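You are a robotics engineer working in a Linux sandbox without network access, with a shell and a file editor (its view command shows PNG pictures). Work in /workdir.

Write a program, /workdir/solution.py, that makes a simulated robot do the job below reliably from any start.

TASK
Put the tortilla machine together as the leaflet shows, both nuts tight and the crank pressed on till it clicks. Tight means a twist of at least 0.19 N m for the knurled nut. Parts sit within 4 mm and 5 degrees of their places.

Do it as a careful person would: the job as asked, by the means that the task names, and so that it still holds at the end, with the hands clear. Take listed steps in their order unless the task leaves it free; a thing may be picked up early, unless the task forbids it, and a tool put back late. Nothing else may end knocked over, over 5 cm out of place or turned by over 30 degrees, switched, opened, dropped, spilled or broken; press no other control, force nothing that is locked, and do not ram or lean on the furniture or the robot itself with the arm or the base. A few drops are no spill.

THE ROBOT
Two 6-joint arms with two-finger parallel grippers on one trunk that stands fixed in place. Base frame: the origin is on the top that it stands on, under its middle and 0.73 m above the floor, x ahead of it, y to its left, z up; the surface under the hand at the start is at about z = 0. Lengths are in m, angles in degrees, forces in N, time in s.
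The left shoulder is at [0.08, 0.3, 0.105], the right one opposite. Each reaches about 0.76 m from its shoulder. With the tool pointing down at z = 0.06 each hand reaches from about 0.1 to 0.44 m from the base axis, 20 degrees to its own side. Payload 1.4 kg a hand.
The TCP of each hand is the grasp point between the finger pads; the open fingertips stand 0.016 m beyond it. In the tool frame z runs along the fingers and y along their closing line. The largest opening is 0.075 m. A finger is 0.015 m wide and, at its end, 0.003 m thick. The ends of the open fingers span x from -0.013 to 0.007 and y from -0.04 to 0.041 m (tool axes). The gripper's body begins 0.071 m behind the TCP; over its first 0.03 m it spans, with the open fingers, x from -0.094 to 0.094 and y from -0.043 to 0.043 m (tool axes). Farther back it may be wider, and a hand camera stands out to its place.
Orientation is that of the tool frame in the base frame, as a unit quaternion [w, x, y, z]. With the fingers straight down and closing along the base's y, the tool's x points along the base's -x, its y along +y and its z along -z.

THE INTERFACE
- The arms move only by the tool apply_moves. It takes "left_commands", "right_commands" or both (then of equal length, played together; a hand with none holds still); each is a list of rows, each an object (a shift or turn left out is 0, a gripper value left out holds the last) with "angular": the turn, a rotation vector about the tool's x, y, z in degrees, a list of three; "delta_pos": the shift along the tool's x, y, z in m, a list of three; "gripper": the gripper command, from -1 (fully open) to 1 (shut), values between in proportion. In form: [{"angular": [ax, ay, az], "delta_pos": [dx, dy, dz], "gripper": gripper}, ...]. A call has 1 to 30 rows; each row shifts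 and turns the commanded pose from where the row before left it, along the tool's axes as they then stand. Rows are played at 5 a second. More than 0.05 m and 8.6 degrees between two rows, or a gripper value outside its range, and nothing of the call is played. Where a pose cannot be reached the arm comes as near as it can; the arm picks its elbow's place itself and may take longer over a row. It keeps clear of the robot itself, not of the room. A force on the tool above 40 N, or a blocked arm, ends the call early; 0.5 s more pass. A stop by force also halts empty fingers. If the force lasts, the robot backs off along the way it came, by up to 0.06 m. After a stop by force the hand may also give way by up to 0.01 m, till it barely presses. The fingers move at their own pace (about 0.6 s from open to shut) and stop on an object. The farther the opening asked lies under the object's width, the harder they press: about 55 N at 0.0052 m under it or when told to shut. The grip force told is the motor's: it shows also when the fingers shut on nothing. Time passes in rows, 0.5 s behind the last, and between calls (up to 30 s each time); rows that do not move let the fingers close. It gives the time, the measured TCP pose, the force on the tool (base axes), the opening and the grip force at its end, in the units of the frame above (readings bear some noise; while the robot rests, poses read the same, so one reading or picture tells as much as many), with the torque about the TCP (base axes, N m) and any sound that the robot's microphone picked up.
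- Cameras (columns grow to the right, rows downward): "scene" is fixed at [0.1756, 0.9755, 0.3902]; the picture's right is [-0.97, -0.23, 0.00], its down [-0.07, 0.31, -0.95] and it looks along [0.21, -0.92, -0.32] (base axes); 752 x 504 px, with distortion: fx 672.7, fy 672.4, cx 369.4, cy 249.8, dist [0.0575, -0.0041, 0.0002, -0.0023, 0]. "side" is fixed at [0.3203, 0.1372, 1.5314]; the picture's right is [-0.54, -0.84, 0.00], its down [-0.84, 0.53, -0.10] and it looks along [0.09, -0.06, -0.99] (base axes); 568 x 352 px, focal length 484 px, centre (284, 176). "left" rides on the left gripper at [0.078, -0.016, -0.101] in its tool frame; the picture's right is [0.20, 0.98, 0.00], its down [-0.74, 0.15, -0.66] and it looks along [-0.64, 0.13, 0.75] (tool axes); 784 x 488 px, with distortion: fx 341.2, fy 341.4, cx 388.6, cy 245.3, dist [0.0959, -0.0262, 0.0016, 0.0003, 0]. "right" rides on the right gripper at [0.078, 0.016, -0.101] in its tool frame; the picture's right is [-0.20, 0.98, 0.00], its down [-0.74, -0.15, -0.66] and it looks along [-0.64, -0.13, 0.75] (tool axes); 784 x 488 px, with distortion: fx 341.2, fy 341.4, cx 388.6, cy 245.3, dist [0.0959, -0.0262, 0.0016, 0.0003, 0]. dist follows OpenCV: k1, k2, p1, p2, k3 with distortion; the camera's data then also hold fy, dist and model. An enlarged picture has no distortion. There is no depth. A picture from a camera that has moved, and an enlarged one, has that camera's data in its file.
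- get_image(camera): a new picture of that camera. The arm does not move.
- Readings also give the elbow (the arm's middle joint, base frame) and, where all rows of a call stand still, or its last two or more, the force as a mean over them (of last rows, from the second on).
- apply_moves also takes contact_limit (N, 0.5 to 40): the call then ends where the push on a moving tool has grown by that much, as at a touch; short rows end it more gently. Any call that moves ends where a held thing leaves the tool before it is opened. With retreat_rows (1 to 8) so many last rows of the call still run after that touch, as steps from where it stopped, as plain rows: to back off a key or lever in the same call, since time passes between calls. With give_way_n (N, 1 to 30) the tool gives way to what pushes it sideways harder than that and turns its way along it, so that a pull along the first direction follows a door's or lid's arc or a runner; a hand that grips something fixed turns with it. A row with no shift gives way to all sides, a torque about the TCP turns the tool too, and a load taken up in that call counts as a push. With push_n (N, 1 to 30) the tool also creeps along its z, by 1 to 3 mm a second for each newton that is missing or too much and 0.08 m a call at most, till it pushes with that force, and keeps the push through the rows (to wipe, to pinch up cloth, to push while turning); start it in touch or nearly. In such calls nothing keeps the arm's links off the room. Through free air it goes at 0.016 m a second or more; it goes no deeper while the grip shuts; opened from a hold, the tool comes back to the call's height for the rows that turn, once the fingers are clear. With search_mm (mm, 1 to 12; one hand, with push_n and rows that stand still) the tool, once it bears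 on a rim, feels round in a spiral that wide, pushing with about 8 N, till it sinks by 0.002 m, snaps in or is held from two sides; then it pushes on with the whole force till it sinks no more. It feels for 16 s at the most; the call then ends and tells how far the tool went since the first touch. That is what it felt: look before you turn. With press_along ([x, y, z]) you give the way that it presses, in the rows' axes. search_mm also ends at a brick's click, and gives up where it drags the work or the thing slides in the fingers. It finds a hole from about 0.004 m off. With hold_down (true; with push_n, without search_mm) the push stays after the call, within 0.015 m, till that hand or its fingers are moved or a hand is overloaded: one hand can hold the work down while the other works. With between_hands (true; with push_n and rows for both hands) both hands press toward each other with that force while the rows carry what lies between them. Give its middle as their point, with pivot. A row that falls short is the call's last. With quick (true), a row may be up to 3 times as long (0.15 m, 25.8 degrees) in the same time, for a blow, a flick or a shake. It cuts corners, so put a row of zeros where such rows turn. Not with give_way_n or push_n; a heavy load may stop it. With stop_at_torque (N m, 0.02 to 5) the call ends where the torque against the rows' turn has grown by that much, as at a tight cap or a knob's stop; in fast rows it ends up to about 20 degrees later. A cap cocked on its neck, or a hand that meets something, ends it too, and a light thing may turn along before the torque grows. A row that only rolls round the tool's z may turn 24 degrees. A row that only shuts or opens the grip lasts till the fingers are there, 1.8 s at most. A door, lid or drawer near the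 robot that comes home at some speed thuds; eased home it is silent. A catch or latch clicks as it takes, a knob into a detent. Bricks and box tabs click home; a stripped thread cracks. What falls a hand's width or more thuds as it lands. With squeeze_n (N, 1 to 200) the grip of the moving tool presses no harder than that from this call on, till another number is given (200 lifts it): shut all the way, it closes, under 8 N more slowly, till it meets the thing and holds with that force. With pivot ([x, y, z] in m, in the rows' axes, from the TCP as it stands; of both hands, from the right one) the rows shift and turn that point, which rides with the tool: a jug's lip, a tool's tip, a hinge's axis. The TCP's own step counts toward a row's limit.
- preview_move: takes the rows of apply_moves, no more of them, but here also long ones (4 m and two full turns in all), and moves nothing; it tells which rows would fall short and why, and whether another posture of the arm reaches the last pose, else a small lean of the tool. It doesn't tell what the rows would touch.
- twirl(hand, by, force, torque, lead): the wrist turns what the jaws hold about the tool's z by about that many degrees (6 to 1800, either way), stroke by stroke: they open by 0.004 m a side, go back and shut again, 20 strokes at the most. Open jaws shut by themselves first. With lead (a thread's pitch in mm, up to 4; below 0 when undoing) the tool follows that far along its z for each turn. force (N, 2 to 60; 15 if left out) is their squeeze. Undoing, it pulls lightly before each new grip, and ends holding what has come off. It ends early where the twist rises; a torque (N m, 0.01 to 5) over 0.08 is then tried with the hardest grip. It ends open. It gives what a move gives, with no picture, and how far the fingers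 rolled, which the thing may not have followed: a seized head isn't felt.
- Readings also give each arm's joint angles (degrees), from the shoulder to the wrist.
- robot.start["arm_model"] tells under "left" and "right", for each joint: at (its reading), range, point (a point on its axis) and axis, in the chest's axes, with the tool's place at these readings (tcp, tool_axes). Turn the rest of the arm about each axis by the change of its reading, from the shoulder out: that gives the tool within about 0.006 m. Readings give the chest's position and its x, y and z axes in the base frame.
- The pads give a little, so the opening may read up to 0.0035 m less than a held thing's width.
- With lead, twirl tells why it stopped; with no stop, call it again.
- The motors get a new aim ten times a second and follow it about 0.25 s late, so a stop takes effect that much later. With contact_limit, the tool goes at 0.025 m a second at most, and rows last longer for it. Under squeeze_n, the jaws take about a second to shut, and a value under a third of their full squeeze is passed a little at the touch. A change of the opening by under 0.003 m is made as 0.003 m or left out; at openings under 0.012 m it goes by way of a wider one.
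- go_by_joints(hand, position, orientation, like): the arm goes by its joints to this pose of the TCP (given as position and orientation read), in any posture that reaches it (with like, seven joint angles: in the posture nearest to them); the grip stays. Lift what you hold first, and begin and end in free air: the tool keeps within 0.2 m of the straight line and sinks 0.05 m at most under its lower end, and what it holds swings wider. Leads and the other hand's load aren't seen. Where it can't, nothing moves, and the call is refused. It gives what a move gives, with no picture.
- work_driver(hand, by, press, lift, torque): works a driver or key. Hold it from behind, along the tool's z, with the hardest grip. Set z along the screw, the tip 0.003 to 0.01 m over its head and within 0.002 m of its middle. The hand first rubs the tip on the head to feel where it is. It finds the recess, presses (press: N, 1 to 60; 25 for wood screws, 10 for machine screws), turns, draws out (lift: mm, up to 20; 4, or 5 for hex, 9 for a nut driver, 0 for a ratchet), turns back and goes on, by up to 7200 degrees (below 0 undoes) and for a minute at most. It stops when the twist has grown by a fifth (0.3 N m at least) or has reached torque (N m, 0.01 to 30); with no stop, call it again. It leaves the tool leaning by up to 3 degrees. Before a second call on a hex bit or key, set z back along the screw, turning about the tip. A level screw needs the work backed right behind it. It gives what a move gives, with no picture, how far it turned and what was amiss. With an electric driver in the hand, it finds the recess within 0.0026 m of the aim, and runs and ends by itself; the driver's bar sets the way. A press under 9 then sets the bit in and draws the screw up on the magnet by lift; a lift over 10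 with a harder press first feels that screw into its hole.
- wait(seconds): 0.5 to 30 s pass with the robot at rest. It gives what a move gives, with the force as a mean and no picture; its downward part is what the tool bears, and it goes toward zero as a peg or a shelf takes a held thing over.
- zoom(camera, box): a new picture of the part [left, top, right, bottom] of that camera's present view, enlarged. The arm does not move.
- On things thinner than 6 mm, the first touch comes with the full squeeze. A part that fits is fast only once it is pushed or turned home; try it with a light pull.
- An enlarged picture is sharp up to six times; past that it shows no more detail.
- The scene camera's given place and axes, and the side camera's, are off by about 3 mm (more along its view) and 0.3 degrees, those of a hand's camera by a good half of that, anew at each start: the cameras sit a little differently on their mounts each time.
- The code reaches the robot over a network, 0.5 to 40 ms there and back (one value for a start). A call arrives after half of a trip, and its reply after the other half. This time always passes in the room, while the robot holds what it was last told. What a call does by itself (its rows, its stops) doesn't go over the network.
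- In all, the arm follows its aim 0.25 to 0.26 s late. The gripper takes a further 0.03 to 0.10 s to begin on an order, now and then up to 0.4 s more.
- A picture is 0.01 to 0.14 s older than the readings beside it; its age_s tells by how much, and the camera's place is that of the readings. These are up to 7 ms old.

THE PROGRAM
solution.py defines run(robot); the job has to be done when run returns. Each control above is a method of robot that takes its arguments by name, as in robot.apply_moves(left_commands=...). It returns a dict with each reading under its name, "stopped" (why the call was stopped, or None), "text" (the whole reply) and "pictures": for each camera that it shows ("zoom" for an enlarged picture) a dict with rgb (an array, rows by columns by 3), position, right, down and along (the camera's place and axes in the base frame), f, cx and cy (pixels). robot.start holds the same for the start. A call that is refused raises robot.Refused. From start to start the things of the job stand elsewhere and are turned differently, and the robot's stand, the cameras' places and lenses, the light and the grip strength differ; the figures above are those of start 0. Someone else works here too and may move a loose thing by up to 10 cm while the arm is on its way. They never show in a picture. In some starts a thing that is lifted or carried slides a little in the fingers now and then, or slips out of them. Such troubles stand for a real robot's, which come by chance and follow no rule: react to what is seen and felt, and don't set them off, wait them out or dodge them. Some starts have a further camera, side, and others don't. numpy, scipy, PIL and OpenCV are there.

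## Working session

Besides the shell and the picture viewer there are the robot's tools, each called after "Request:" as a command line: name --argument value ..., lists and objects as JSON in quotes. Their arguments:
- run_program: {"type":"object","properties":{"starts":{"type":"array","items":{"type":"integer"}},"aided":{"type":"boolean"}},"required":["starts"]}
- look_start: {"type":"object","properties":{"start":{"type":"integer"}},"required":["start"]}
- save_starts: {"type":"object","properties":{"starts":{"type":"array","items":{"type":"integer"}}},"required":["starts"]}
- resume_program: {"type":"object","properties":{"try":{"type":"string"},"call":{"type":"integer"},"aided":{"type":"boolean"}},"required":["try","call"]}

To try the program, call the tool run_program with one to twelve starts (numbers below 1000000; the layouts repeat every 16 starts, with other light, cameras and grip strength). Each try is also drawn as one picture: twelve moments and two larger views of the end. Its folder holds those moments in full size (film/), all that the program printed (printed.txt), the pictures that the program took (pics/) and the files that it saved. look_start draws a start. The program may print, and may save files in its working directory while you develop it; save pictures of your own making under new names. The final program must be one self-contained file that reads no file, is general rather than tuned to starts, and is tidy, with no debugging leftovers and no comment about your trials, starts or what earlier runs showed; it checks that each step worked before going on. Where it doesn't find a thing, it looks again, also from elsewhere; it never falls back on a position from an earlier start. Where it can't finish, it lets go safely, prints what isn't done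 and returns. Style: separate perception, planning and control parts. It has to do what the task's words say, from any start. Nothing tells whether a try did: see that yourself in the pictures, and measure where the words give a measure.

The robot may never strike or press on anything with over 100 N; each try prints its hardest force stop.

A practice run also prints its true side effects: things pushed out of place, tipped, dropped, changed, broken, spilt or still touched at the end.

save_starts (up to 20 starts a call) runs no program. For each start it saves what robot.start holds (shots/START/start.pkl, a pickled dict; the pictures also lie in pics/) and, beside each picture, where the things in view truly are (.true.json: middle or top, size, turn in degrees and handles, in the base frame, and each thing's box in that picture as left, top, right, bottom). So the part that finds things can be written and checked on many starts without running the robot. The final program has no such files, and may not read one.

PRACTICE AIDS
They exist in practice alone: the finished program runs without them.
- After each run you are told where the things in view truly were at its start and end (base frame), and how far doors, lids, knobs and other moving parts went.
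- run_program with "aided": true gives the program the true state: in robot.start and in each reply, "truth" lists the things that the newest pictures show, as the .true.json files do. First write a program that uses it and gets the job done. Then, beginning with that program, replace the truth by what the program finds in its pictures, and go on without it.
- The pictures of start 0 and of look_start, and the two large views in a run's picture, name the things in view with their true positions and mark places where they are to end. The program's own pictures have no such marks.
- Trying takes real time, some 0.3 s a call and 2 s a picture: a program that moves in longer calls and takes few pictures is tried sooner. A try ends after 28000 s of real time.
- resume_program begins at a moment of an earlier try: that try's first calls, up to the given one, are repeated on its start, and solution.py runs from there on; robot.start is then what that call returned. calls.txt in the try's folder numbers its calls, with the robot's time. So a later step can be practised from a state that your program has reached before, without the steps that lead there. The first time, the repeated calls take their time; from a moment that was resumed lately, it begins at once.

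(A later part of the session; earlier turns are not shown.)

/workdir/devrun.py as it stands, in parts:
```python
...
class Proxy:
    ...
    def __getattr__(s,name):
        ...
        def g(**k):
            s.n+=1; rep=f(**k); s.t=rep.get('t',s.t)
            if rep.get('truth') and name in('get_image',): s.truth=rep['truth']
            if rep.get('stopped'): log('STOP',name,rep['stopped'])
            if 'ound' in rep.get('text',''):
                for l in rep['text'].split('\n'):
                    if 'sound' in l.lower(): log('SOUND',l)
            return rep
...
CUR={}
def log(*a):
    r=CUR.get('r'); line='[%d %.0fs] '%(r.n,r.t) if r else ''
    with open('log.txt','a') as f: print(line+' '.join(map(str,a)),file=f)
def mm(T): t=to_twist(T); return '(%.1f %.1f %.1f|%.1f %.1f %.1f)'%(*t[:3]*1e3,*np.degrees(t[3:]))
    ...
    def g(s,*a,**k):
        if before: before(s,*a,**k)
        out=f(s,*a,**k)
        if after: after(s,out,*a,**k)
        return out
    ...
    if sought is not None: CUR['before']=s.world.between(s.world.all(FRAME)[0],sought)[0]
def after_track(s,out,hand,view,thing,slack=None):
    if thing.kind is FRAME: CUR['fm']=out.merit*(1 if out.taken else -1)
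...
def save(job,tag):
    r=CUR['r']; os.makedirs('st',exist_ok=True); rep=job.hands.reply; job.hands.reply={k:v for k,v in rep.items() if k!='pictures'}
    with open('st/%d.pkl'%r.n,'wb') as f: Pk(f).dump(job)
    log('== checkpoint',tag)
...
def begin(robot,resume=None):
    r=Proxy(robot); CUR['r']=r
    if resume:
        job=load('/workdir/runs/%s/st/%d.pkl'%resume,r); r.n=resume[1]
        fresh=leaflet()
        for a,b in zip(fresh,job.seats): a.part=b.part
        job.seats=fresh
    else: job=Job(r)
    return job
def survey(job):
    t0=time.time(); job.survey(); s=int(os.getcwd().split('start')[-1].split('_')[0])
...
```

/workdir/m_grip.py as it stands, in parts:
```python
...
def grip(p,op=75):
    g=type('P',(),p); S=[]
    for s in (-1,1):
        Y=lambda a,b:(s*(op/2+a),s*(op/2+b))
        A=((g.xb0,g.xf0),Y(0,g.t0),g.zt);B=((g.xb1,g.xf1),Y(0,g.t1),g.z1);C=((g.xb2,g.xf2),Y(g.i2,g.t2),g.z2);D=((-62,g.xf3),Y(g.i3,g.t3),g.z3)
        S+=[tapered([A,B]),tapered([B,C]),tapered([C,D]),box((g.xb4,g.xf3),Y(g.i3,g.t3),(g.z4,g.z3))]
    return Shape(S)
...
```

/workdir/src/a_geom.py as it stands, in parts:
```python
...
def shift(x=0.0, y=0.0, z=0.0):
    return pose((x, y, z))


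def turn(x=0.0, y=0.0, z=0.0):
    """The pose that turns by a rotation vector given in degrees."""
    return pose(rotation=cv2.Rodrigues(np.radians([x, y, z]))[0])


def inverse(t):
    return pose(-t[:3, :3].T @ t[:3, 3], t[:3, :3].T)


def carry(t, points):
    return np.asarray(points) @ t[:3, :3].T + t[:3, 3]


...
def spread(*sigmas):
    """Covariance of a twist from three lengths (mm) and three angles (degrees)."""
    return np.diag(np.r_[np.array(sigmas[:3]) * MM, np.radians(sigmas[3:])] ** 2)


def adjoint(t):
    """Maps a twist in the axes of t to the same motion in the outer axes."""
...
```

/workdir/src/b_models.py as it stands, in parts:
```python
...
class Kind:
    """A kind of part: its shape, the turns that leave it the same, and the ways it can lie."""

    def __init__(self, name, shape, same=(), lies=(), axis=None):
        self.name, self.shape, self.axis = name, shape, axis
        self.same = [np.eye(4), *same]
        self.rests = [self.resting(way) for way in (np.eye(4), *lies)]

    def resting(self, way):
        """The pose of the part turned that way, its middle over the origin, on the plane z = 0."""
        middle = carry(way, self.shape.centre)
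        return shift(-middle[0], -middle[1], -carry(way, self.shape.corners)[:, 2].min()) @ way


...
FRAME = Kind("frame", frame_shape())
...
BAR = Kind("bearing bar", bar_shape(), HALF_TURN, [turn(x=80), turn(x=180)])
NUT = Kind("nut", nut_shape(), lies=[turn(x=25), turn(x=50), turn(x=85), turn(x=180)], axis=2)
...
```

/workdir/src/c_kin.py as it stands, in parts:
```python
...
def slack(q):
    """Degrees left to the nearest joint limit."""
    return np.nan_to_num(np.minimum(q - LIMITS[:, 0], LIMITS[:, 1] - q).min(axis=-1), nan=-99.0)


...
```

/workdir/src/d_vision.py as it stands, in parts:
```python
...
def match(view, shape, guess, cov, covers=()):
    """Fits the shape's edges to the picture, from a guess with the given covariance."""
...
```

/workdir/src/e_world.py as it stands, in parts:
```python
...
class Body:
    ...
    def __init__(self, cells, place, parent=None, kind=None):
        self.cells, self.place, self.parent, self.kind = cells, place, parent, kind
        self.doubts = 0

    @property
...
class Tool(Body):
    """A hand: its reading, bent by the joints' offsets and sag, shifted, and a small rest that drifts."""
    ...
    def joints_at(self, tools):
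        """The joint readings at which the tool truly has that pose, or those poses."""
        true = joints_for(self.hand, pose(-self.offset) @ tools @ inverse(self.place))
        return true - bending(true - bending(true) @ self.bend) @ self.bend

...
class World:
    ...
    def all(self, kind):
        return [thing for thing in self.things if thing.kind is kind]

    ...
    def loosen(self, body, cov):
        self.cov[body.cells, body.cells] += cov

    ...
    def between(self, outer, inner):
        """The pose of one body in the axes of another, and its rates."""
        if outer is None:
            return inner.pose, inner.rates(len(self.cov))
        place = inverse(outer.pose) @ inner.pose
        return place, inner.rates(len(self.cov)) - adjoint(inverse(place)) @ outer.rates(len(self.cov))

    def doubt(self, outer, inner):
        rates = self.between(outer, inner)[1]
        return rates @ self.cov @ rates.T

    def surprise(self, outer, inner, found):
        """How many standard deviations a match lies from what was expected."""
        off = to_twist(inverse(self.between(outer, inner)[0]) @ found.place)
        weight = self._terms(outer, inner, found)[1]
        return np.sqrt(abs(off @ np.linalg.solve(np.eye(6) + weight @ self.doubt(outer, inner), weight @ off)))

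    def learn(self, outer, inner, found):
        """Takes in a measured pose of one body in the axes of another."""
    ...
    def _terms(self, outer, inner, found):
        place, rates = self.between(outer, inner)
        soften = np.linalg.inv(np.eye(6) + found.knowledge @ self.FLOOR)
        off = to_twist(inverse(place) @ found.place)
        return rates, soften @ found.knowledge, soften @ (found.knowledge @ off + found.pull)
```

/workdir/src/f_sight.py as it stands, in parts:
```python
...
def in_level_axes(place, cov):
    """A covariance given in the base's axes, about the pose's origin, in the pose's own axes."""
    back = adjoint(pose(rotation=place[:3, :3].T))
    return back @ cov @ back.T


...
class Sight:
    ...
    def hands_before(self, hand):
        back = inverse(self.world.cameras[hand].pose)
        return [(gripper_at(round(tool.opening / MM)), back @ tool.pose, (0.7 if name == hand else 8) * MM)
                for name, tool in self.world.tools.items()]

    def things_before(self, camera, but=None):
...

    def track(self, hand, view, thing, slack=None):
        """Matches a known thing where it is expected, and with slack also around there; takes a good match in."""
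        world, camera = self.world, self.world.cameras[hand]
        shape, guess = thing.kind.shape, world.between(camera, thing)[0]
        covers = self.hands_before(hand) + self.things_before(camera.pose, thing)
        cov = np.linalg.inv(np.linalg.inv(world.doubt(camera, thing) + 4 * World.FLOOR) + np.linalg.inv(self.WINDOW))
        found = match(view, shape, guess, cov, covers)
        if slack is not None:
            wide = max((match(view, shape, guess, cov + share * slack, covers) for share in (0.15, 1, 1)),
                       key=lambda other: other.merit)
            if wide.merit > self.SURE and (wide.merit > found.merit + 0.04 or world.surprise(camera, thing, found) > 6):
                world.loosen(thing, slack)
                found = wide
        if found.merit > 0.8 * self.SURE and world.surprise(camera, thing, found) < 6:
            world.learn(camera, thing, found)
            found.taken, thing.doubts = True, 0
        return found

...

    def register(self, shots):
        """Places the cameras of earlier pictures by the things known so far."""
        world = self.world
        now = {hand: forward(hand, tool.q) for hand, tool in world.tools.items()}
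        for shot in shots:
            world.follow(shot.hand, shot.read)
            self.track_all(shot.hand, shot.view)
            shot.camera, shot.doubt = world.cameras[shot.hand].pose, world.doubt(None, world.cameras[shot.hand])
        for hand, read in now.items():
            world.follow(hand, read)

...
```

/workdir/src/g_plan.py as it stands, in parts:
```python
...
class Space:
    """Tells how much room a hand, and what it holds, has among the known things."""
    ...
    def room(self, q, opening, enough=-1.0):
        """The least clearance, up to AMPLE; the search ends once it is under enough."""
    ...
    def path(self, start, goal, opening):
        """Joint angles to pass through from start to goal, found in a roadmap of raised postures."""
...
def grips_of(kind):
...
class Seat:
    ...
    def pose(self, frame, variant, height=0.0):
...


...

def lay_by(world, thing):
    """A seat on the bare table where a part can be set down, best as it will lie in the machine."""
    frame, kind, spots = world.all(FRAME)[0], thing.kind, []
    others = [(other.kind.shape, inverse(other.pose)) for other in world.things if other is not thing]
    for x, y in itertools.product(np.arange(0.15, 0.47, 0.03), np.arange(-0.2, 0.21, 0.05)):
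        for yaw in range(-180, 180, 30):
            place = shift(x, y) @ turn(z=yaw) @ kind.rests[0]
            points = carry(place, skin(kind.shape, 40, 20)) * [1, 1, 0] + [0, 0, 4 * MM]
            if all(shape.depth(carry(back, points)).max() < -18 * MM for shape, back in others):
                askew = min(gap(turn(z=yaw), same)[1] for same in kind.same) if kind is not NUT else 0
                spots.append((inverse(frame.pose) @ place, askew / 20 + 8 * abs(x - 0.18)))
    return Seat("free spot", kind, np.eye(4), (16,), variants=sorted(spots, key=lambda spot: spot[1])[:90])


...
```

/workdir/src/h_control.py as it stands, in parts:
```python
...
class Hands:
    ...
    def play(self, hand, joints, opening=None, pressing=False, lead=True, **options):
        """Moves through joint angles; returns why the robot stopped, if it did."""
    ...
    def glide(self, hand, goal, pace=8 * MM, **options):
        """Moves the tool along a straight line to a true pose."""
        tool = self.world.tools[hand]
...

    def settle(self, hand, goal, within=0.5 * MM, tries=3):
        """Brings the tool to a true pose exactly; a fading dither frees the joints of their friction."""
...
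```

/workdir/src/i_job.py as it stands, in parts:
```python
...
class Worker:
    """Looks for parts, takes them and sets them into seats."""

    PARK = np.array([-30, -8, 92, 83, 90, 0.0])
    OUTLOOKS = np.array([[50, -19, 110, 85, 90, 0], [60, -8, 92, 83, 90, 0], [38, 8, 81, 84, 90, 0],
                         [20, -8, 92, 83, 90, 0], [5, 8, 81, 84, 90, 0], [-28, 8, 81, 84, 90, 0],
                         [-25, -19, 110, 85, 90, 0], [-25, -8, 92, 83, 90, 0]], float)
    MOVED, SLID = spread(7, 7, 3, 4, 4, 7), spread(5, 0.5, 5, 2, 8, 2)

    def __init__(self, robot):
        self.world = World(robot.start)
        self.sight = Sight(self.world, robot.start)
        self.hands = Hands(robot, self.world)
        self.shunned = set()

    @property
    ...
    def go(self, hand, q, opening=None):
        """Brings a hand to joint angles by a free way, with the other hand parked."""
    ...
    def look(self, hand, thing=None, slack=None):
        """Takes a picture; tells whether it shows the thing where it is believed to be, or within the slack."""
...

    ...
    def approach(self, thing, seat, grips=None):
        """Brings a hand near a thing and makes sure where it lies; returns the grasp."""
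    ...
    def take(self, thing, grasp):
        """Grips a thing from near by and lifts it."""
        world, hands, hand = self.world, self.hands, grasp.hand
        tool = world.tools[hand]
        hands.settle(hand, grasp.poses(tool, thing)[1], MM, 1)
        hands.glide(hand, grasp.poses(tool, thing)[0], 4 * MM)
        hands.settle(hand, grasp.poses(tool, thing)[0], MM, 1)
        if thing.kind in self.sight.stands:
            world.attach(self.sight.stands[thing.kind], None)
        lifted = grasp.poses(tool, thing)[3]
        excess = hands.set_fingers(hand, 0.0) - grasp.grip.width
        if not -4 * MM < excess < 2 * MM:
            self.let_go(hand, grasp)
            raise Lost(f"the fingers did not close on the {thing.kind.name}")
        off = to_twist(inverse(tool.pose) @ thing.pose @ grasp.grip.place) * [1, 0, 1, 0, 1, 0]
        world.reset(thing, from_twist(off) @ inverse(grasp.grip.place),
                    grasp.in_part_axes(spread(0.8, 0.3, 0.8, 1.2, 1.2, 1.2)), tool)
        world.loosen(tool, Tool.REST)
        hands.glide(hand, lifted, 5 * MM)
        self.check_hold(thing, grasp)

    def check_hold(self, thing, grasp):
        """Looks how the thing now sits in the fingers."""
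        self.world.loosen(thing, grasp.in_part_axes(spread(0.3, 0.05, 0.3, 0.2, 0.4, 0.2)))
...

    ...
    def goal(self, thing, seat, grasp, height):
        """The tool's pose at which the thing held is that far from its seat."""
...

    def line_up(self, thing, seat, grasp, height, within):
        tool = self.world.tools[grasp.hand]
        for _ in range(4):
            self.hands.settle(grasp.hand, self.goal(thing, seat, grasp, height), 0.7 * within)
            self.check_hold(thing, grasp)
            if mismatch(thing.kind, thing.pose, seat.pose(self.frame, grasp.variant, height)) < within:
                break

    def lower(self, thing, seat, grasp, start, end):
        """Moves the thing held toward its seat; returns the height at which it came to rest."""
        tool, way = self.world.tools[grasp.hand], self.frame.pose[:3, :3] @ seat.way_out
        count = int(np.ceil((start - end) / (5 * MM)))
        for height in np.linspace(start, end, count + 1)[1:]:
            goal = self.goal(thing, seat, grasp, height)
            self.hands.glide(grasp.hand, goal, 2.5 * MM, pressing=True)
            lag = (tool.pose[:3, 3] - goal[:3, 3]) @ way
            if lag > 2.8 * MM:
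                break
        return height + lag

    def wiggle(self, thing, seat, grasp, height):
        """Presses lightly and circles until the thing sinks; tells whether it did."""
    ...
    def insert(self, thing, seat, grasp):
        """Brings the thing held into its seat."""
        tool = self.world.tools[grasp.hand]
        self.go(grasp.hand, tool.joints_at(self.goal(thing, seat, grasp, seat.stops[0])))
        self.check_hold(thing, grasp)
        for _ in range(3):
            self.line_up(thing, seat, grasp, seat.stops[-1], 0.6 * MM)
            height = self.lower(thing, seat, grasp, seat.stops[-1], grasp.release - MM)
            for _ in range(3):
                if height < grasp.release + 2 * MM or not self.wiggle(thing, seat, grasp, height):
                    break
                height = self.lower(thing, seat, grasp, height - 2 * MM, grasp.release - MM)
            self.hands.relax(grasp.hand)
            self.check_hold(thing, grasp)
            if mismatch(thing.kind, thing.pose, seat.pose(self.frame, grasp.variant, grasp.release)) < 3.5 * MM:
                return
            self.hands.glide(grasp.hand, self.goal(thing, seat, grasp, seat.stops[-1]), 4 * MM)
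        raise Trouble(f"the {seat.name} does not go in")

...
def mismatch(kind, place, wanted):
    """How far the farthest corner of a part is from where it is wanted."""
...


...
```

Request:
run_program --starts '[0]'

```text
start 0: the program ran to its end; ended at 370 s after 201 calls; force stops 0; side effects: none; picture: runs/016_start0/film.png
truly, at the start (base frame, m): tortilla machine frame middle [0.325, 0.045, 0.062], turned -90.0 degrees; white roller middle [0.375, 0.353, 0.035], turned -180.0 degrees; blue roller middle [0.295, 0.364, 0.035], turned -180.0 degrees; bearing bar middle [0.446, 0.171, 0.018], turned 153.0 degrees; bearing bar middle [0.432, 0.434, 0.022], turned -174.0 degrees; gear guard middle [0.469, 0.385, 0.058], turned 0.0 degrees; dough hopper middle [0.494, -0.234, 0.032], turned -93.0 degrees; hopper lid middle [0.462, -0.392, 0.025], turned -128.0 degrees; tortilla slide middle [0.323, -0.198, 0.023], turned -94.0 degrees; knurled nut middle [0.436, 0.292, 0.016], turned 30.0 degrees; knurled nut middle [0.289, 0.2, 0.016], turned -90.0 degrees; machine crank middle [0.315, -0.356, 0.018], turned -4.0 degrees; parts board middle [0.38, 0.315, 0.02], turned -90.0 degrees; parts board middle [0.375, -0.277, 0.004], turned -94.0 degrees; tortilla machine leaflet middle [0.625, 0.3, 0.133], turned -90.0 degrees; glass cloth middle [0.665, -0.192, 0.151], its own corners [[0.763, -0.255, 0.049], [0.587, -0.117, 0.047], [0.576, -0.129, 0.05], [0.745, -0.27, 0.05]], 13% lying open
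truly, at the end (base frame, m): tortilla machine frame middle [0.325, 0.045, 0.062], turned -90.0 degrees; white roller middle [0.349, 0.026, 0.08], turned -180.0 degrees; blue roller middle [0.302, 0.036, 0.08], turned -180.0 degrees; bearing bar middle [0.325, -0.036, 0.1], turned -89.0 degrees; bearing bar middle [0.325, 0.102, 0.1], turned 89.0 degrees; gear guard middle [0.461, 0.385, 0.058], turned 0.0 degrees; dough hopper middle [0.494, -0.234, 0.032], turned -93.0 degrees; hopper lid middle [0.462, -0.392, 0.025], turned -128.0 degrees; tortilla slide middle [0.323, -0.198, 0.023], turned -94.0 degrees; knurled nut middle [0.428, 0.292, 0.016], turned 31.0 degrees; knurled nut middle [0.282, 0.199, 0.016], turned -90.0 degrees; machine crank middle [0.315, -0.356, 0.018], turned -4.0 degrees; parts board middle [0.375, -0.277, 0.004], turned -94.0 degrees; parts board middle [0.372, 0.315, 0.02], turned -90.0 degrees; tortilla machine leaflet middle [0.625, 0.3, 0.133], turned -90.0 degrees; pot cloth middle [0.656, -0.434, 0.222], its own corners [[0.739, -0.352, 0.134], [0.563, -0.482, 0.12], [0.57, -0.512, 0.143], [0.751, -0.377, 0.127]], 14% lying open
truly, parts that move: second towel arm turns from 0 (shut) to 122 (open) degrees: 77 at the start, 77 to 77 on the way, 77 at the end
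```

```bash
cd /workdir && cat runs/016_start0/log.txt
```

```text
[34 61s] survey 145s frame [ 3 -3 -1] 1; whit [-2 -2  2] 1; blue [-2 -3  2] 1; bar [ 3 -1  0] 10; bar [-2  0  1] 1; guard [-1  0  1] 1; hopper [ 8 -4 -1] 3; lid [ 5 -3  0] 2; slide [6 0 2] 1; nut [ 0 -1  0] 0; nut [ 1 -3 -1] 1; crank [ 8 -7  0] 1; board [23 -1  0] 1 !!!; board [ 6 -5  0] 1
[34 61s] == checkpoint survey
[36 97s]  look l white roller merit 0.80  moved (0.7 0.6 0.6|0.7 -1.1 0.0) at (49.6 328.9 37.5|0.9 -1.2 0.2) s(0.3 0.3 0.3|0.2 2.4 0.2) frame 0.64
[38 98s]  look l white roller merit 0.77  moved (-0.2 0.1 0.1|-0.0 -1.6 -0.1) at (49.4 328.9 37.5|0.8 -2.8 0.1) s(0.3 0.2 0.3|0.1 1.3 0.1) frame -0.00
[38 98s] approach white roller left c0.2 rel0.0 w46.0 (-0.8 7.8 4.0|117.4 115.2 2.0)
[42 106s]  fingers l 0.0 -> 45.3 F 55.0
[44 108s]  look l white roller merit 0.60  moved (-0.2 0.5 -0.2|-0.7 -0.5 0.1) at (40.1 327.1 57.4|-0.2 -1.1 0.2) s(0.3 0.2 0.3|0.2 0.9 0.2) frame -0.00
[47 116s]  look l white roller merit 0.48  moved (1.9 0.1 -3.8|-0.3 0.4 -0.2) at (29.4 2.2 130.7|1.5 0.2 -0.4) s(0.3 0.3 0.4|0.2 0.8 0.1) frame 0.56
[52 125s]  look l white roller merit 0.55  moved (-0.2 0.9 -0.3|0.2 0.0 -0.2) at (22.9 1.7 112.9|0.4 0.1 -0.2) s(0.3 0.3 0.3|0.2 0.7 0.2) frame 0.61
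[56 132s]  look l white roller merit 0.50  moved (-0.0 0.2 -0.4|-0.1 -0.1 0.0) at (23.7 0.5 112.3|0.1 -0.0 -0.0) s(0.2 0.3 0.3|0.2 0.7 0.1) frame 0.61
[60 139s]  look l white roller merit 0.46  moved (-0.0 -0.3 -0.1|-0.1 0.1 -0.0) at (24.0 -1.0 113.1|-0.1 0.2 -0.1) s(0.2 0.3 0.3|0.2 0.6 0.1) frame 0.61
[64 147s]  look l white roller merit 0.48  moved (0.2 0.2 -0.2|0.0 -0.2 0.0) at (23.5 0.7 112.4|0.2 -0.2 -0.1) s(0.2 0.3 0.3|0.2 0.6 0.1) frame 0.60
[71 153s]  lower 33.0->-1.0: 0.2 [ 0. -2. -1.]
[73 154s]  look l white roller merit 0.57  moved (0.3 1.4 0.8|0.6 -0.1 0.2) at (23.1 0.0 81.3|0.2 -0.2 0.4) s(0.2 0.3 0.3|0.2 0.6 0.2) frame 0.66
[74 156s]  fingers l 50.0 -> 50.4 F 0.1
[76 158s]  look l white roller merit 0.90  moved (0.9 0.0 -0.1|-0.1 0.0 -0.5) at (24.0 0.1 81.2|0.1 -0.2 -0.1) s(0.3 0.3 0.3|0.2 1.4 0.2) frame 0.65
[76 158s] == checkpoint white roller
[79 167s]  look l blue roller merit 0.87  moved (0.0 0.0 -0.2|0.0 0.0 0.0) at (-30.4 328.5 36.3|0.2 -0.0 0.2) s(0.3 0.1 0.2|0.1 0.4 0.1) frame 0.45
[81 169s]  look l blue roller merit 0.84  moved (0.0 0.0 -0.1|-0.0 -0.1 -0.0) at (-30.4 328.6 36.2|0.2 -0.1 0.2) s(0.3 0.1 0.2|0.1 0.4 0.1) frame -0.00
[81 169s] approach blue roller left c4.1 rel6.0 w46.0 (-5.6 7.0 7.7|106.7 106.7 34.7)
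[85 177s]  fingers l 0.0 -> 45.1 F 55.3
[87 179s]  look l blue roller merit 0.74  moved (-3.2 0.2 -3.8|-0.4 -1.6 -0.0) at (-46.5 326.2 46.6|-0.7 1.5 0.3) s(0.5 0.8 0.6|0.2 1.0 0.3) frame -0.00
[90 189s]  look l blue roller merit 0.71  moved (0.9 0.3 -3.0|0.5 0.0 -0.6) at (-16.8 2.9 137.1|2.6 -0.0 -0.2) s(0.4 0.3 0.3|0.2 0.9 0.2) frame 0.71
[95 198s]  look l blue roller merit 0.75  moved (0.0 1.0 0.1|0.0 0.1 0.1) at (-23.5 0.8 113.3|-0.0 0.1 0.0) s(0.3 0.2 0.2|0.2 0.9 0.2) frame 0.68
[99 205s]  look l blue roller merit 0.76  moved (-0.1 -0.0 -0.1|-0.0 0.1 0.0) at (-24.7 -0.6 113.2|-0.2 0.1 0.0) s(0.3 0.2 0.2|0.2 0.9 0.2) frame 0.66
[103 212s]  look l blue roller merit 0.77  moved (0.2 0.2 0.2|0.0 0.0 0.0) at (-24.0 -0.8 113.7|-0.1 0.1 0.0) s(0.3 0.2 0.2|0.2 0.9 0.2) frame 0.68
[107 220s]  look l blue roller merit 0.73  moved (-0.1 -0.2 -0.1|0.0 -0.0 0.0) at (-25.3 0.1 111.7|0.2 0.1 0.1) s(0.3 0.2 0.2|0.2 0.9 0.2) frame 0.67
[113 226s]  lower 33.0->5.0: 5.6 [ 0. -0. -2.]
[115 227s]  look l blue roller merit 0.81  moved (0.3 -0.6 -0.8|-0.1 -0.2 -0.0) at (-22.8 -0.6 84.7|-0.4 0.0 -0.0) s(0.3 0.2 0.2|0.2 0.8 0.2) frame 0.72
[116 228s]  fingers l 50.0 -> 50.4 F 1.6
[118 230s]  look l blue roller merit 0.83  moved (-0.4 0.6 1.9|0.5 0.2 -0.0) at (-23.3 -0.0 80.6|0.1 0.3 -0.1) s(0.3 0.3 0.3|0.2 1.6 0.2) frame 0.71
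[118 230s] == checkpoint blue roller
[121 239s]  look l bearing bar merit 0.85  moved (0.3 3.0 1.0|0.2 0.1 5.2) at (120.8 142.9 6.0|4.6 -9.6 67.7) s(0.9 0.6 0.7|1.1 0.3 0.2) frame 0.55
[123 241s]  look l bearing bar merit 0.67  moved (-0.5 0.4 -0.5|1.4 0.1 -0.0) at (120.2 142.7 5.5|5.7 -8.8 67.8) s(0.5 0.3 0.4|0.5 0.2 0.2) frame 0.48
[123 241s] approach bearing bar left c1.5 rel0.0 w18.0 (5.5 0.0 28.3|173.9 0.0 -46.6)
[126 246s]  fingers l 0.0 -> 17.2 F 55.4
[128 248s]  look l bearing bar merit 0.51  moved (-1.7 -1.0 -0.3|-0.6 0.1 0.3) at (118.7 142.2 30.6|5.7 -8.5 68.0) s(0.5 0.4 0.4|0.5 0.2 0.2) frame 0.49
[131 258s]  look l bearing bar merit 0.75  moved (-2.9 -1.3 -0.8|-0.8 0.1 0.1) at (2.9 -66.1 119.2|0.0 -1.7 179.7) s(0.4 0.3 0.3|0.4 0.2 0.2) frame -0.68
[136 266s]  look l bearing bar merit 0.73  moved (0.2 0.3 -0.6|0.1 -0.1 -0.1) at (-1.4 -69.2 109.3|-0.2 0.3 180.0) s(0.4 0.3 0.3|0.3 0.2 0.2) frame -0.70
[140 274s]  look l bearing bar merit 0.73  moved (-0.2 0.1 -0.2|0.1 0.0 -0.0) at (-0.7 -68.8 108.6|-0.1 0.2 179.9) s(0.4 0.2 0.3|0.3 0.2 0.2) frame -0.70
[144 281s]  look l bearing bar merit 0.72  moved (0.1 0.2 0.1|0.1 -0.0 0.0) at (-2.1 -68.3 108.6|-0.5 -0.2 -180.0) s(0.4 0.2 0.3|0.3 0.2 0.2) frame -0.71
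[148 289s]  look l bearing bar merit 0.73  moved (0.4 0.0 0.2|-0.1 0.0 0.1) at (-0.8 -68.7 110.1|-0.0 -0.0 179.9) s(0.4 0.2 0.3|0.3 0.2 0.2) frame -0.72
[150 291s]  lower 22.5->-1.0: 18.7 [ 1. -2.  4.]
[151 294s]  wiggle True
[155 298s]  lower 16.7->-1.0: 1.2 [ 1. -2.  2.]
[157 299s]  look l bearing bar merit 0.78  moved (-0.3 -0.4 -0.1|-0.2 -0.2 0.3) at (0.2 -68.6 87.4|-0.1 0.6 -179.6) s(0.3 0.2 0.2|0.3 0.2 0.2) frame 0.68
[158 300s]  fingers l 22.0 -> 22.2 F 0.0
[160 302s]  look l bearing bar merit 0.81  moved (0.8 -0.1 -0.3|-0.1 -0.6 0.6) at (-0.6 -68.5 87.1|-1.1 0.7 -179.0) s(0.5 0.3 0.3|0.6 0.2 0.2) frame 0.71
[160 302s] == checkpoint bearing bar
[163 312s]  look l bearing bar merit 0.89  moved (0.9 10.2 -0.7|5.1 0.1 -0.1) at (97.0 402.4 8.7|3.5 4.0 95.8) s(0.8 0.8 1.2|0.8 0.6 0.3) frame -1.00
[165 315s]  look l bearing bar merit 0.88  moved (0.5 0.9 -0.6|1.4 -0.4 -0.0) at (96.0 402.8 8.2|4.9 4.9 95.8) s(0.7 0.8 1.1|0.6 0.5 0.2) frame -1.00
[167 316s]  look l bearing bar merit 0.88  moved (0.9 1.6 -0.2|4.5 -1.2 0.5) at (94.3 403.6 8.2|9.4 7.7 96.0) s(0.7 0.5 0.7|0.6 0.4 0.2) frame -1.00
[167 316s] approach bearing bar left c5.1 rel4.5 w18.0 (32.2 0.0 32.8|0.0 170.0 0.0)
[170 322s]  fingers l 0.0 -> 17.6 F 54.7
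[172 324s]  look l bearing bar merit 0.89  moved (-1.8 0.3 3.2|2.7 1.8 0.8) at (93.7 400.9 37.3|10.2 11.6 96.8) s(0.5 0.9 0.6|0.5 0.5 0.3) frame -1.00
[175 332s]  look l bearing bar merit 0.85  moved (0.1 -0.6 1.6|0.5 0.8 0.8) at (1.4 68.1 119.7|0.1 0.6 0.4) s(0.3 0.2 0.3|0.3 0.2 0.1) frame -0.21
[180 340s]  look l bearing bar merit 0.86  moved (-1.0 0.5 0.3|-0.1 0.3 -0.3) at (-1.8 69.0 110.0|0.0 0.5 -0.2) s(0.3 0.2 0.3|0.3 0.2 0.1) frame 0.53
[184 347s]  look l bearing bar merit 0.87  moved (0.2 -0.7 -0.5|0.2 -0.2 -0.1) at (0.2 67.1 108.0|0.2 -0.4 -0.1) s(0.3 0.2 0.3|0.3 0.2 0.1) frame 0.52
[188 355s]  look l bearing bar merit 0.87  moved (-0.1 0.8 0.4|-0.1 0.2 0.1) at (-0.8 69.6 109.7|0.1 0.3 0.2) s(0.3 0.2 0.3|0.3 0.2 0.1) frame 0.56
[192 362s]  look l bearing bar merit 0.87  moved (0.3 -0.3 -0.4|0.3 -0.2 0.0) at (0.4 67.2 108.5|0.2 -0.2 0.0) s(0.3 0.2 0.3|0.3 0.2 0.1) frame 0.46
[196 366s]  lower 22.5->3.5: 4.7 [ 2. -2.  2.]
[198 367s]  look l bearing bar merit 0.89  moved (-0.2 0.3 -0.4|-0.2 0.1 -0.2) at (-0.4 69.1 90.5|-0.5 -0.1 -0.6) s(0.3 0.2 0.3|0.3 0.2 0.1) frame 0.50
[199 369s]  fingers l 22.0 -> 22.2 F 0.1
[201 370s]  look l bearing bar merit 0.87  moved (-0.3 -0.2 1.6|0.4 0.9 0.1) at (-0.7 68.9 87.6|-0.1 0.9 -0.5) s(0.5 0.5 0.6|1.2 0.4 0.2) frame 0.45
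[201 370s] == checkpoint bearing bar
```

View /workdir/runs/016_start0/film.png

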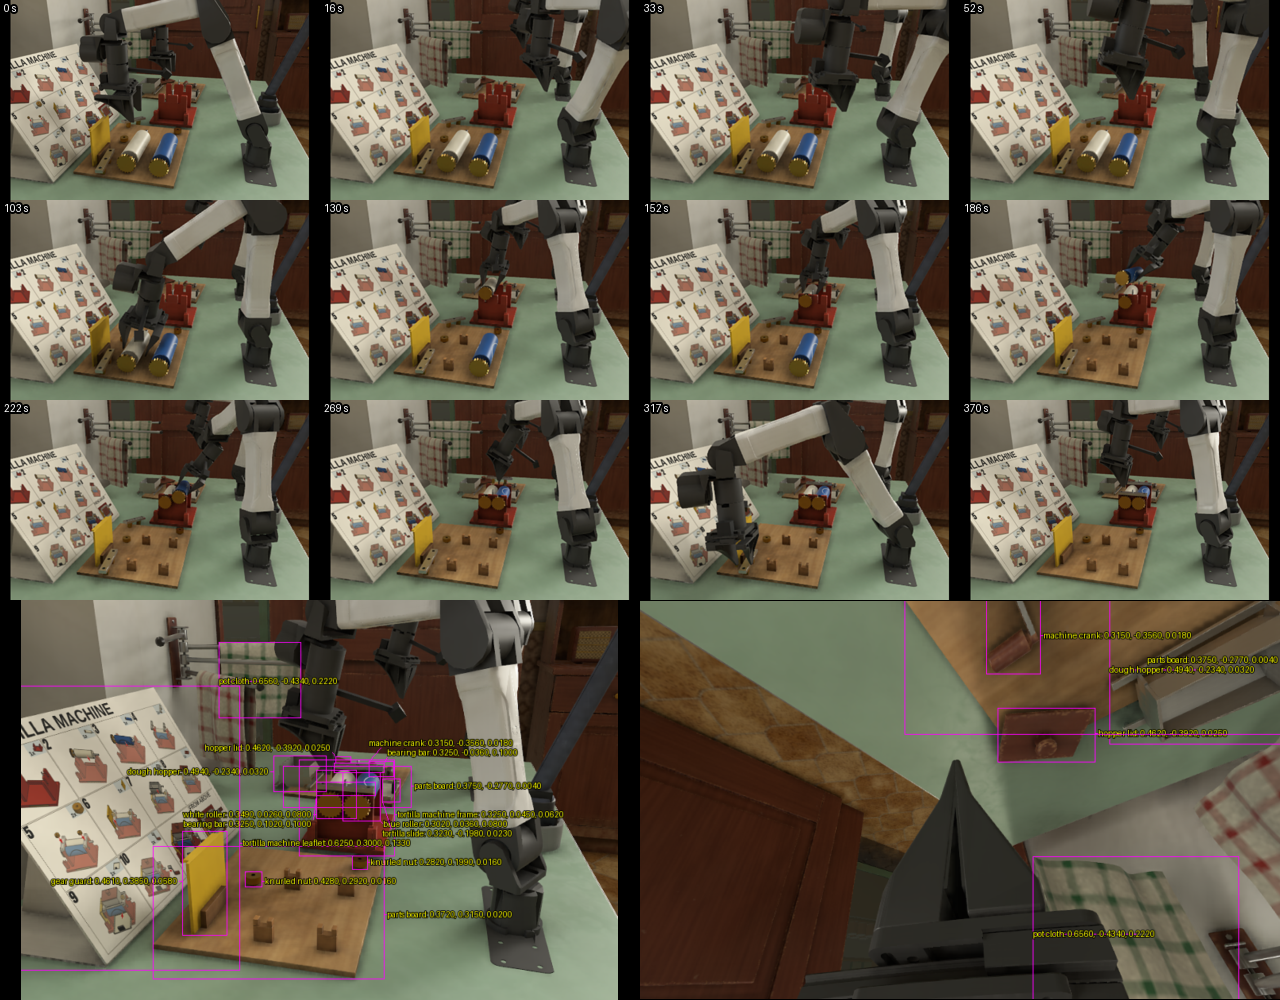

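```bash
cd /workdir && cat > ovs.py <<'EOF'
import sys,cv2,numpy as np,glob
run=glob.glob('runs/%s*'%sys.argv[1])[0]; ims=[]
crop='c' in sys.argv
for n in [a for a in sys.argv[2:] if a.isdigit()]:
    im=cv2.imread('%s/ov/%04d.jpg'%(run,int(n)))
    if crop: im=cv2.resize(im[120:420,160:640],(784,488),interpolation=cv2.INTER_CUBIC)
    cv2.putText(im,n,(5,20),0,0.7,(255,0,255),2); ims.append(im)
while len(ims)%2 and len(ims)>1: ims.append(ims[0]*0)
cv2.imwrite('v/a.jpg',ims[0] if len(ims)==1 else np.vstack([np.hstack(ims[i:i+2]) for i in range(0,len(ims),2)]))
EOF
python ovs.py 016 44 140 163 167
```

```text
(no output)
```

View /workdir/v/a.jpg

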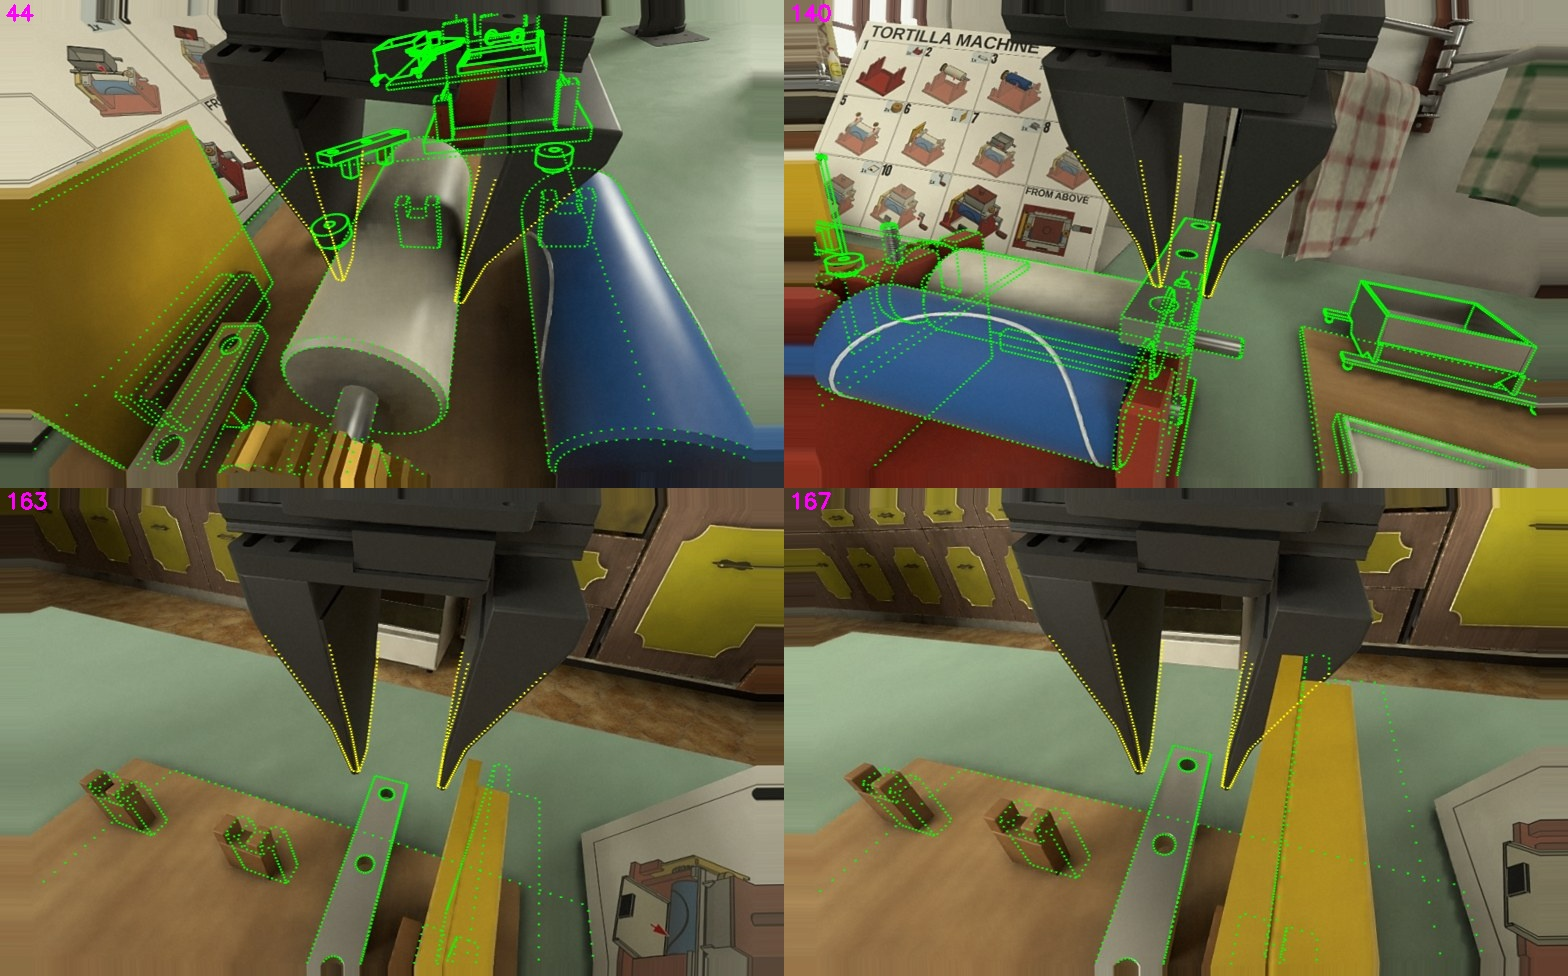

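```bash
cd /workdir
python - <<'EOF'
s=open('src/e_world.py').read()
s=s.replace('''        soften = np.linalg.inv(np.eye(6) + found.knowledge @ self.FLOOR)''','''        soften = np.linalg.inv(np.eye(6) + found.knowledge @ (self.FLOOR if inner.kind is None else inner.kind.floor))''')
open('src/e_world.py','w').write(s)
s=open('src/b_models.py').read()
s=s.replace('''    """A kind of part: its shape, the turns that leave it the same, and the ways it can lie."""
''','''    """A kind of part: its shape, the turns that leave it the same, the ways it can lie, and the least error of a match."""
''')
s=s.replace('''        self.rests = [self.resting(way) for way in (np.eye(4), *lies)]
''','''        self.rests = [self.resting(way) for way in (np.eye(4), *lies)]
        levers = np.sqrt(np.sum(shape.half_size ** 2) - shape.half_size ** 2)
        about = adjoint(pose(shape.centre))
        self.floor = about @ spread(0.15, 0.15, 0.15, *np.degrees(0.3 * MM / levers)) @ about.T
''')
open('src/b_models.py','w').write(s)

s=open('src/f_sight.py').read()
a=s.index('    def track(self'); b=s.index('    def register(self')
s=s[:a]+'''    def track(self, hand, view, thing, slack=None, loose=None):
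        """Matches a thing where it is expected; with slack, the thing or the loose body may have shifted that much."""
        world, camera = self.world, self.world.cameras[hand]
        shape, guess = thing.kind.shape, world.between(camera, thing)[0]
        covers = self.hands_before(hand) + self.things_before(camera.pose, thing)
        cov = np.linalg.inv(np.linalg.inv(world.doubt(camera, thing) + 4 * thing.kind.floor) + np.linalg.inv(self.WINDOW))
        found = match(view, shape, guess, cov, covers)
        if slack is not None and found.length:
            lever = adjoint(inverse(world.between(loose or thing, thing)[0]))
            wide = max((match(view, shape, guess, cov + share * lever @ slack @ lever.T, covers) for share in (0.15, 1)),
                       key=lambda other: other.merit)
            if wide.merit > self.SURE and (wide.merit > found.merit + 0.05 or world.surprise(camera, thing, found) > 5):
                world.loosen(loose or thing, slack)
                found = wide
        if found.merit > 0.8 * self.SURE and world.surprise(camera, thing, found) < 6:
            world.learn(camera, thing, found)
            found.taken = True
        return found

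    def track_all(self, hand, view, sought=None, slack=None):
        """Tracks the things in view, the frame first; returns the match of the one sought."""
        world, matches = self.world, {}
        camera = inverse(world.cameras[hand].pose)
        for thing in sorted(world.things, key=lambda thing: (thing.kind is not FRAME, thing is not sought,
                                                             -thing.kind.shape.radius)):
            middle = carry(camera @ thing.pose, thing.kind.shape.centre)
            if thing is sought:
                matches[thing] = self.track(hand, view, thing, slack)
            elif thing.kind is FRAME and sought is not None:
                self.track(hand, view, thing, 4 * Tool.REST, world.tools[hand])
            elif np.linalg.norm(middle) < (0.5 if sought is None else 0.3) and middle[2] > 0:
                self.track(hand, view, thing)
        return matches.get(sought)

'''+s[b:]
open('src/f_sight.py','w').write(s)
s=open('src/e_world.py').read()
s=s.replace("        self.doubts = 0\n","")
open('src/e_world.py','w').write(s)

s=open('src/i_job.py').read()
s=s.replace("MOVED, SLID = spread(7, 7, 3, 4, 4, 7), spread(5, 0.5, 5, 2, 8, 2)","MOVED, NUDGED, SLID = spread(7, 7, 2, 1, 1, 7), spread(2.5, 2.5, 0.1, 0.05, 0.05, 1), spread(5, 0.5, 5, 2, 8, 2)")
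s=s.replace('''        world.loosen(tool, Tool.REST)
        hands.glide(hand, lifted, 5 * MM)
''','''        world.loosen(tool, Tool.REST)
        for other in world.things:
            if other.parent is None and other is not self.frame and gap(other.pose, tool.pose)[0] < 0.3:
                world.loosen(other, in_level_axes(other.pose, self.NUDGED))
        hands.glide(hand, lifted, 5 * MM)
''')
a=s.index('    def line_up'); b=s.index('    def lower')
s=s[:a]+'''    def line_up(self, thing, seat, grasp, height):
        """Brings the thing held before its seat, looking and correcting until it is in line."""
        for _ in range(3):
            self.hands.settle(grasp.hand, self.goal(thing, seat, grasp, height), 0.8 * MM, 2)
            self.check_hold(thing, grasp)
            if mismatch(thing.kind, thing.pose, seat.pose(self.frame, grasp.variant, height)) < 2 * MM:
                break

'''+s[b:]
s=s.replace("self.line_up(thing, seat, grasp, seat.stops[-1], 0.6 * MM)","self.line_up(thing, seat, grasp, seat.stops[-1])")
open('src/i_job.py','w').write(s)

s=open('src/g_plan.py').read()
s=s.replace('''def lay_by(world''','''def widest_arc(space, nut, grip):
    """The turns of a nut's pose (degrees, clockwise) over the widest arc that a hand can follow in that grip."""
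    angles = np.arange(180, -180, -6)
    joints = space.tool.joints_at(np.array([nut @ turn(z=angle) @ grip.place for angle in angles]))
    good = np.array([slack(q) > 5 and space.room(q, grip.width + 6 * MM, 0) > 0.5 * MM for q in joints])
    runs = [list(run) for fine, run in itertools.groupby(range(2 * len(angles)), lambda k: good[k % len(angles)]) if fine]
    return 180 - 6 * np.array(max(runs, key=len, default=[])[:29])


def lay_by(world''')
open('src/g_plan.py','w').write(s)

s=open('devrun.py').read()
s=s.replace("def after_track(s,out,hand,view,thing,slack=None):","def after_track(s,out,hand,view,thing,slack=None,loose=None):")
s=s.replace("            if rep.get('truth') and","""            if name=='apply_moves':
                with open('moves.pkl','ab') as fh: pickle.dump((s.n,k,{a:b for a,b in rep.items() if a not in('pictures','truth')},[t.kind.name for t in CUR['job'].world.things if isinstance(t.parent,Tool)]),fh)
            if rep.get('truth') and""")
s=s.replace("    return job\n","    CUR['job']=job; return job\n")
open('devrun.py','w').write(s)
EOF
cat > solution.py <<'EOF'
import sys; sys.path.insert(0,'/workdir')
from devrun import *
@guarded
def run(robot):
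    job=begin(robot,('016_start0',201)); r=CUR['r']; H=job.hands; w=job.world
    for t in w.things:
        if t.parent is None and t is not job.frame: w.loosen(t,4*job.NUDGED)
    seat=job.seats[5]; nut=min(w.all(NUT),key=lambda t:t.pose[0,3])
    grips=[g for g in grips_of(NUT) if 0.25<g.place[2,0]*-1<0.55 and g.place[2,2]<0]; log(len(grips))
    grasp=job.approach(nut,seat,grips); job.take(nut,grasp); hand=grasp.hand; tool=w.tools[hand]
    angles=widest_arc(Space(w,hand,without=[nut]),seat.pose(job.frame,np.eye(4),0.01),grasp.grip); log('arc',angles[0],angles[-1])
    grasp.variant=turn(z=angles[0])
    job.go(hand,tool.joints_at(job.goal(nut,seat,grasp,seat.stops[0]))); job.check_hold(nut,grasp)
    job.line_up(nut,seat,grasp,seat.stops[-1])
    CUR['job'].grasp=(grasp,nut,angles); save(job,'above stud')
    h=job.lower(nut,seat,grasp,seat.stops[-1],0.004); job.look(hand,nut); log([t for t in r.truth if 'nut' in t['name']])
    job.wiggle(nut,seat,grasp,h); job.look(hand,nut); log([t for t in r.truth if 'nut' in t['name']])
    for part in np.array_split(angles,4):
        ps=[seat.pose(job.frame,turn(z=a),0.006)@inverse(nut.place) for a in part]
        H.play(hand,tool.joints_at(np.array(ps)),pressing=True); log(mm(inverse(ps[-1])@tool.pose),H.reply[hand+'_contact_force'],H.reply[hand+'_wrist_torque'])
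    job.look(hand,nut); log([t for t in r.truth if 'nut' in t['name']])
    H.glide(hand,shift(z=0.009)@ps[-1],pressing=True); log(mm(inverse(ps[-1])@tool.pose),H.reply[hand+'_contact_force'])
    job.look(hand,nut); log([t for t in r.truth if 'nut' in t['name']]); log(H.reply['text']); save(job,'pulled')
EOF
python -c "
from devrun import *
print([ (g.place[2,0].round(2),g.place[2,2].round(2)) for g in grips_of(NUT)][:40]); print(BAR.floor.diagonal()**.5*[1e3,1e3,1e3,57,57,57],FRAME.floor.diagonal()**.5*[1e3,1e3,1e3,57,57,57]); print(turn(y=160)[:3,:3])"
```

```text
[(np.float64(1.0), np.float64(0.0)), (np.float64(0.98), np.float64(0.17)), (np.float64(0.94), np.float64(0.34)), (np.float64(0.87), np.float64(0.5)), (np.float64(0.77), np.float64(0.64)), (np.float64(0.64), np.float64(0.77)), (np.float64(0.5), np.float64(0.87)), (np.float64(0.34), np.float64(0.94)), (np.float64(0.17), np.float64(0.98)), (np.float64(0.0), np.float64(1.0)), (np.float64(-0.17), np.float64(0.98)), (np.float64(-0.34), np.float64(0.94)), (np.float64(-0.5), np.float64(0.87)), (np.float64(-0.64), np.float64(0.77)), (np.float64(-0.77), np.float64(0.64)), (np.float64(-0.87), np.float64(0.5)), (np.float64(-0.94), np.float64(0.34)), (np.float64(-0.98), np.float64(0.17)), (np.float64(-1.0), np.float64(0.0)), (np.float64(-0.98), np.float64(-0.17)), (np.float64(-0.94), np.float64(-0.34)), (np.float64(-0.87), np.float64(-0.5)), (np.float64(-0.77), np.float64(-0.64)), (np.float64(-0.64), np.float64(-0.77)), (np.float64(-0.5), np.float64(-0.87)), (np.float64(-0.34), np.float64(-0.94)), (np.float64(-0.17), np.float64(-0.98)), (np.float64(-0.0), np.float64(-1.0)), (np.float64(0.17), np.float64(-0.98)), (np.float64(0.34), np.float64(-0.94)), (np.float64(0.5), np.float64(-0.87)), (np.float64(0.64), np.float64(-0.77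)), (np.float64(0.77), np.float64(-0.64)), (np.float64(0.87), np.float64(-0.5)), (np.float64(0.94), np.float64(-0.34)), (np.float64(0.98), np.float64(-0.17)), (np.float64(1.0), np.float64(0.0)), (np.float64(0.98), np.float64(0.17)), (np.float64(0.94), np.float64(0.34)), (np.float64(0.87), np.float64(0.5))]
[0.17 0.29 0.15 1.06 0.33 0.34] [0.24 0.22 0.15 0.15 0.18 0.14]
[[-0.94  0.    0.34]
 [ 0.    1.    0.  ]
 [-0.34  0.   -0.94]]
```

Request:
resume_program --try "016_start0" --call 201 --aided true

```text
start 0: the program ran to its end; ended at 417 s after 29 calls; force stops 0; side effects: tm nut1 is still touched; picture: runs/017_start0/film.png
truly, at the start (base frame, m): tortilla machine frame middle [0.325, 0.045, 0.062], turned -90.0 degrees; white roller middle [0.375, 0.353, 0.035], turned -180.0 degrees; blue roller middle [0.295, 0.364, 0.035], turned -180.0 degrees; bearing bar middle [0.446, 0.171, 0.018], turned 153.0 degrees; bearing bar middle [0.432, 0.434, 0.022], turned -174.0 degrees; gear guard middle [0.469, 0.385, 0.058], turned 0.0 degrees; dough hopper middle [0.494, -0.234, 0.032], turned -93.0 degrees; hopper lid middle [0.462, -0.392, 0.025], turned -128.0 degrees; tortilla slide middle [0.323, -0.198, 0.023], turned -94.0 degrees; knurled nut middle [0.436, 0.292, 0.016], turned 30.0 degrees; knurled nut middle [0.289, 0.2, 0.016], turned -90.0 degrees; machine crank middle [0.315, -0.356, 0.018], turned -4.0 degrees; parts board middle [0.38, 0.315, 0.02], turned -90.0 degrees; parts board middle [0.375, -0.277, 0.004], turned -94.0 degrees; tortilla machine leaflet middle [0.625, 0.3, 0.133], turned -90.0 degrees; glass cloth middle [0.665, -0.192, 0.151], its own corners [[0.763, -0.255, 0.049], [0.587, -0.117, 0.047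], [0.576, -0.129, 0.05], [0.745, -0.27, 0.05]], 13% lying open
truly, at the end (base frame, m): tortilla machine frame middle [0.325, 0.045, 0.062], turned -90.0 degrees; white roller middle [0.349, 0.026, 0.08], turned -180.0 degrees; blue roller middle [0.302, 0.036, 0.08], turned -180.0 degrees; bearing bar middle [0.325, -0.036, 0.1], turned -89.0 degrees; bearing bar middle [0.325, 0.102, 0.1], turned 89.0 degrees; gear guard middle [0.461, 0.385, 0.058], turned 0.0 degrees; dough hopper middle [0.494, -0.234, 0.032], turned -93.0 degrees; hopper lid middle [0.462, -0.392, 0.025], turned -128.0 degrees; tortilla slide middle [0.323, -0.198, 0.023], turned -94.0 degrees; knurled nut middle [0.428, 0.292, 0.016], turned 31.0 degrees; knurled nut middle [0.325, 0.101, 0.126], turned -121.0 degrees; machine crank middle [0.315, -0.356, 0.018], turned -4.0 degrees; parts board middle [0.372, 0.315, 0.02], turned -90.0 degrees; parts board middle [0.375, -0.277, 0.004], turned -94.0 degrees; tortilla machine leaflet middle [0.625, 0.3, 0.133], turned -90.0 degrees; pot cloth middle [0.656, -0.434, 0.222], its own corners [[0.739, -0.352, 0.134], [0.563, -0.482, 0.12], [0.57, -0.512, 0.143], [0.751, -0.377, 0.127]], 14% lying open
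truly, parts that move: second towel arm turns from 0 (shut) to 122 (open) degrees: 77 at the start, 77 to 77 on the way, 77 at the end
```

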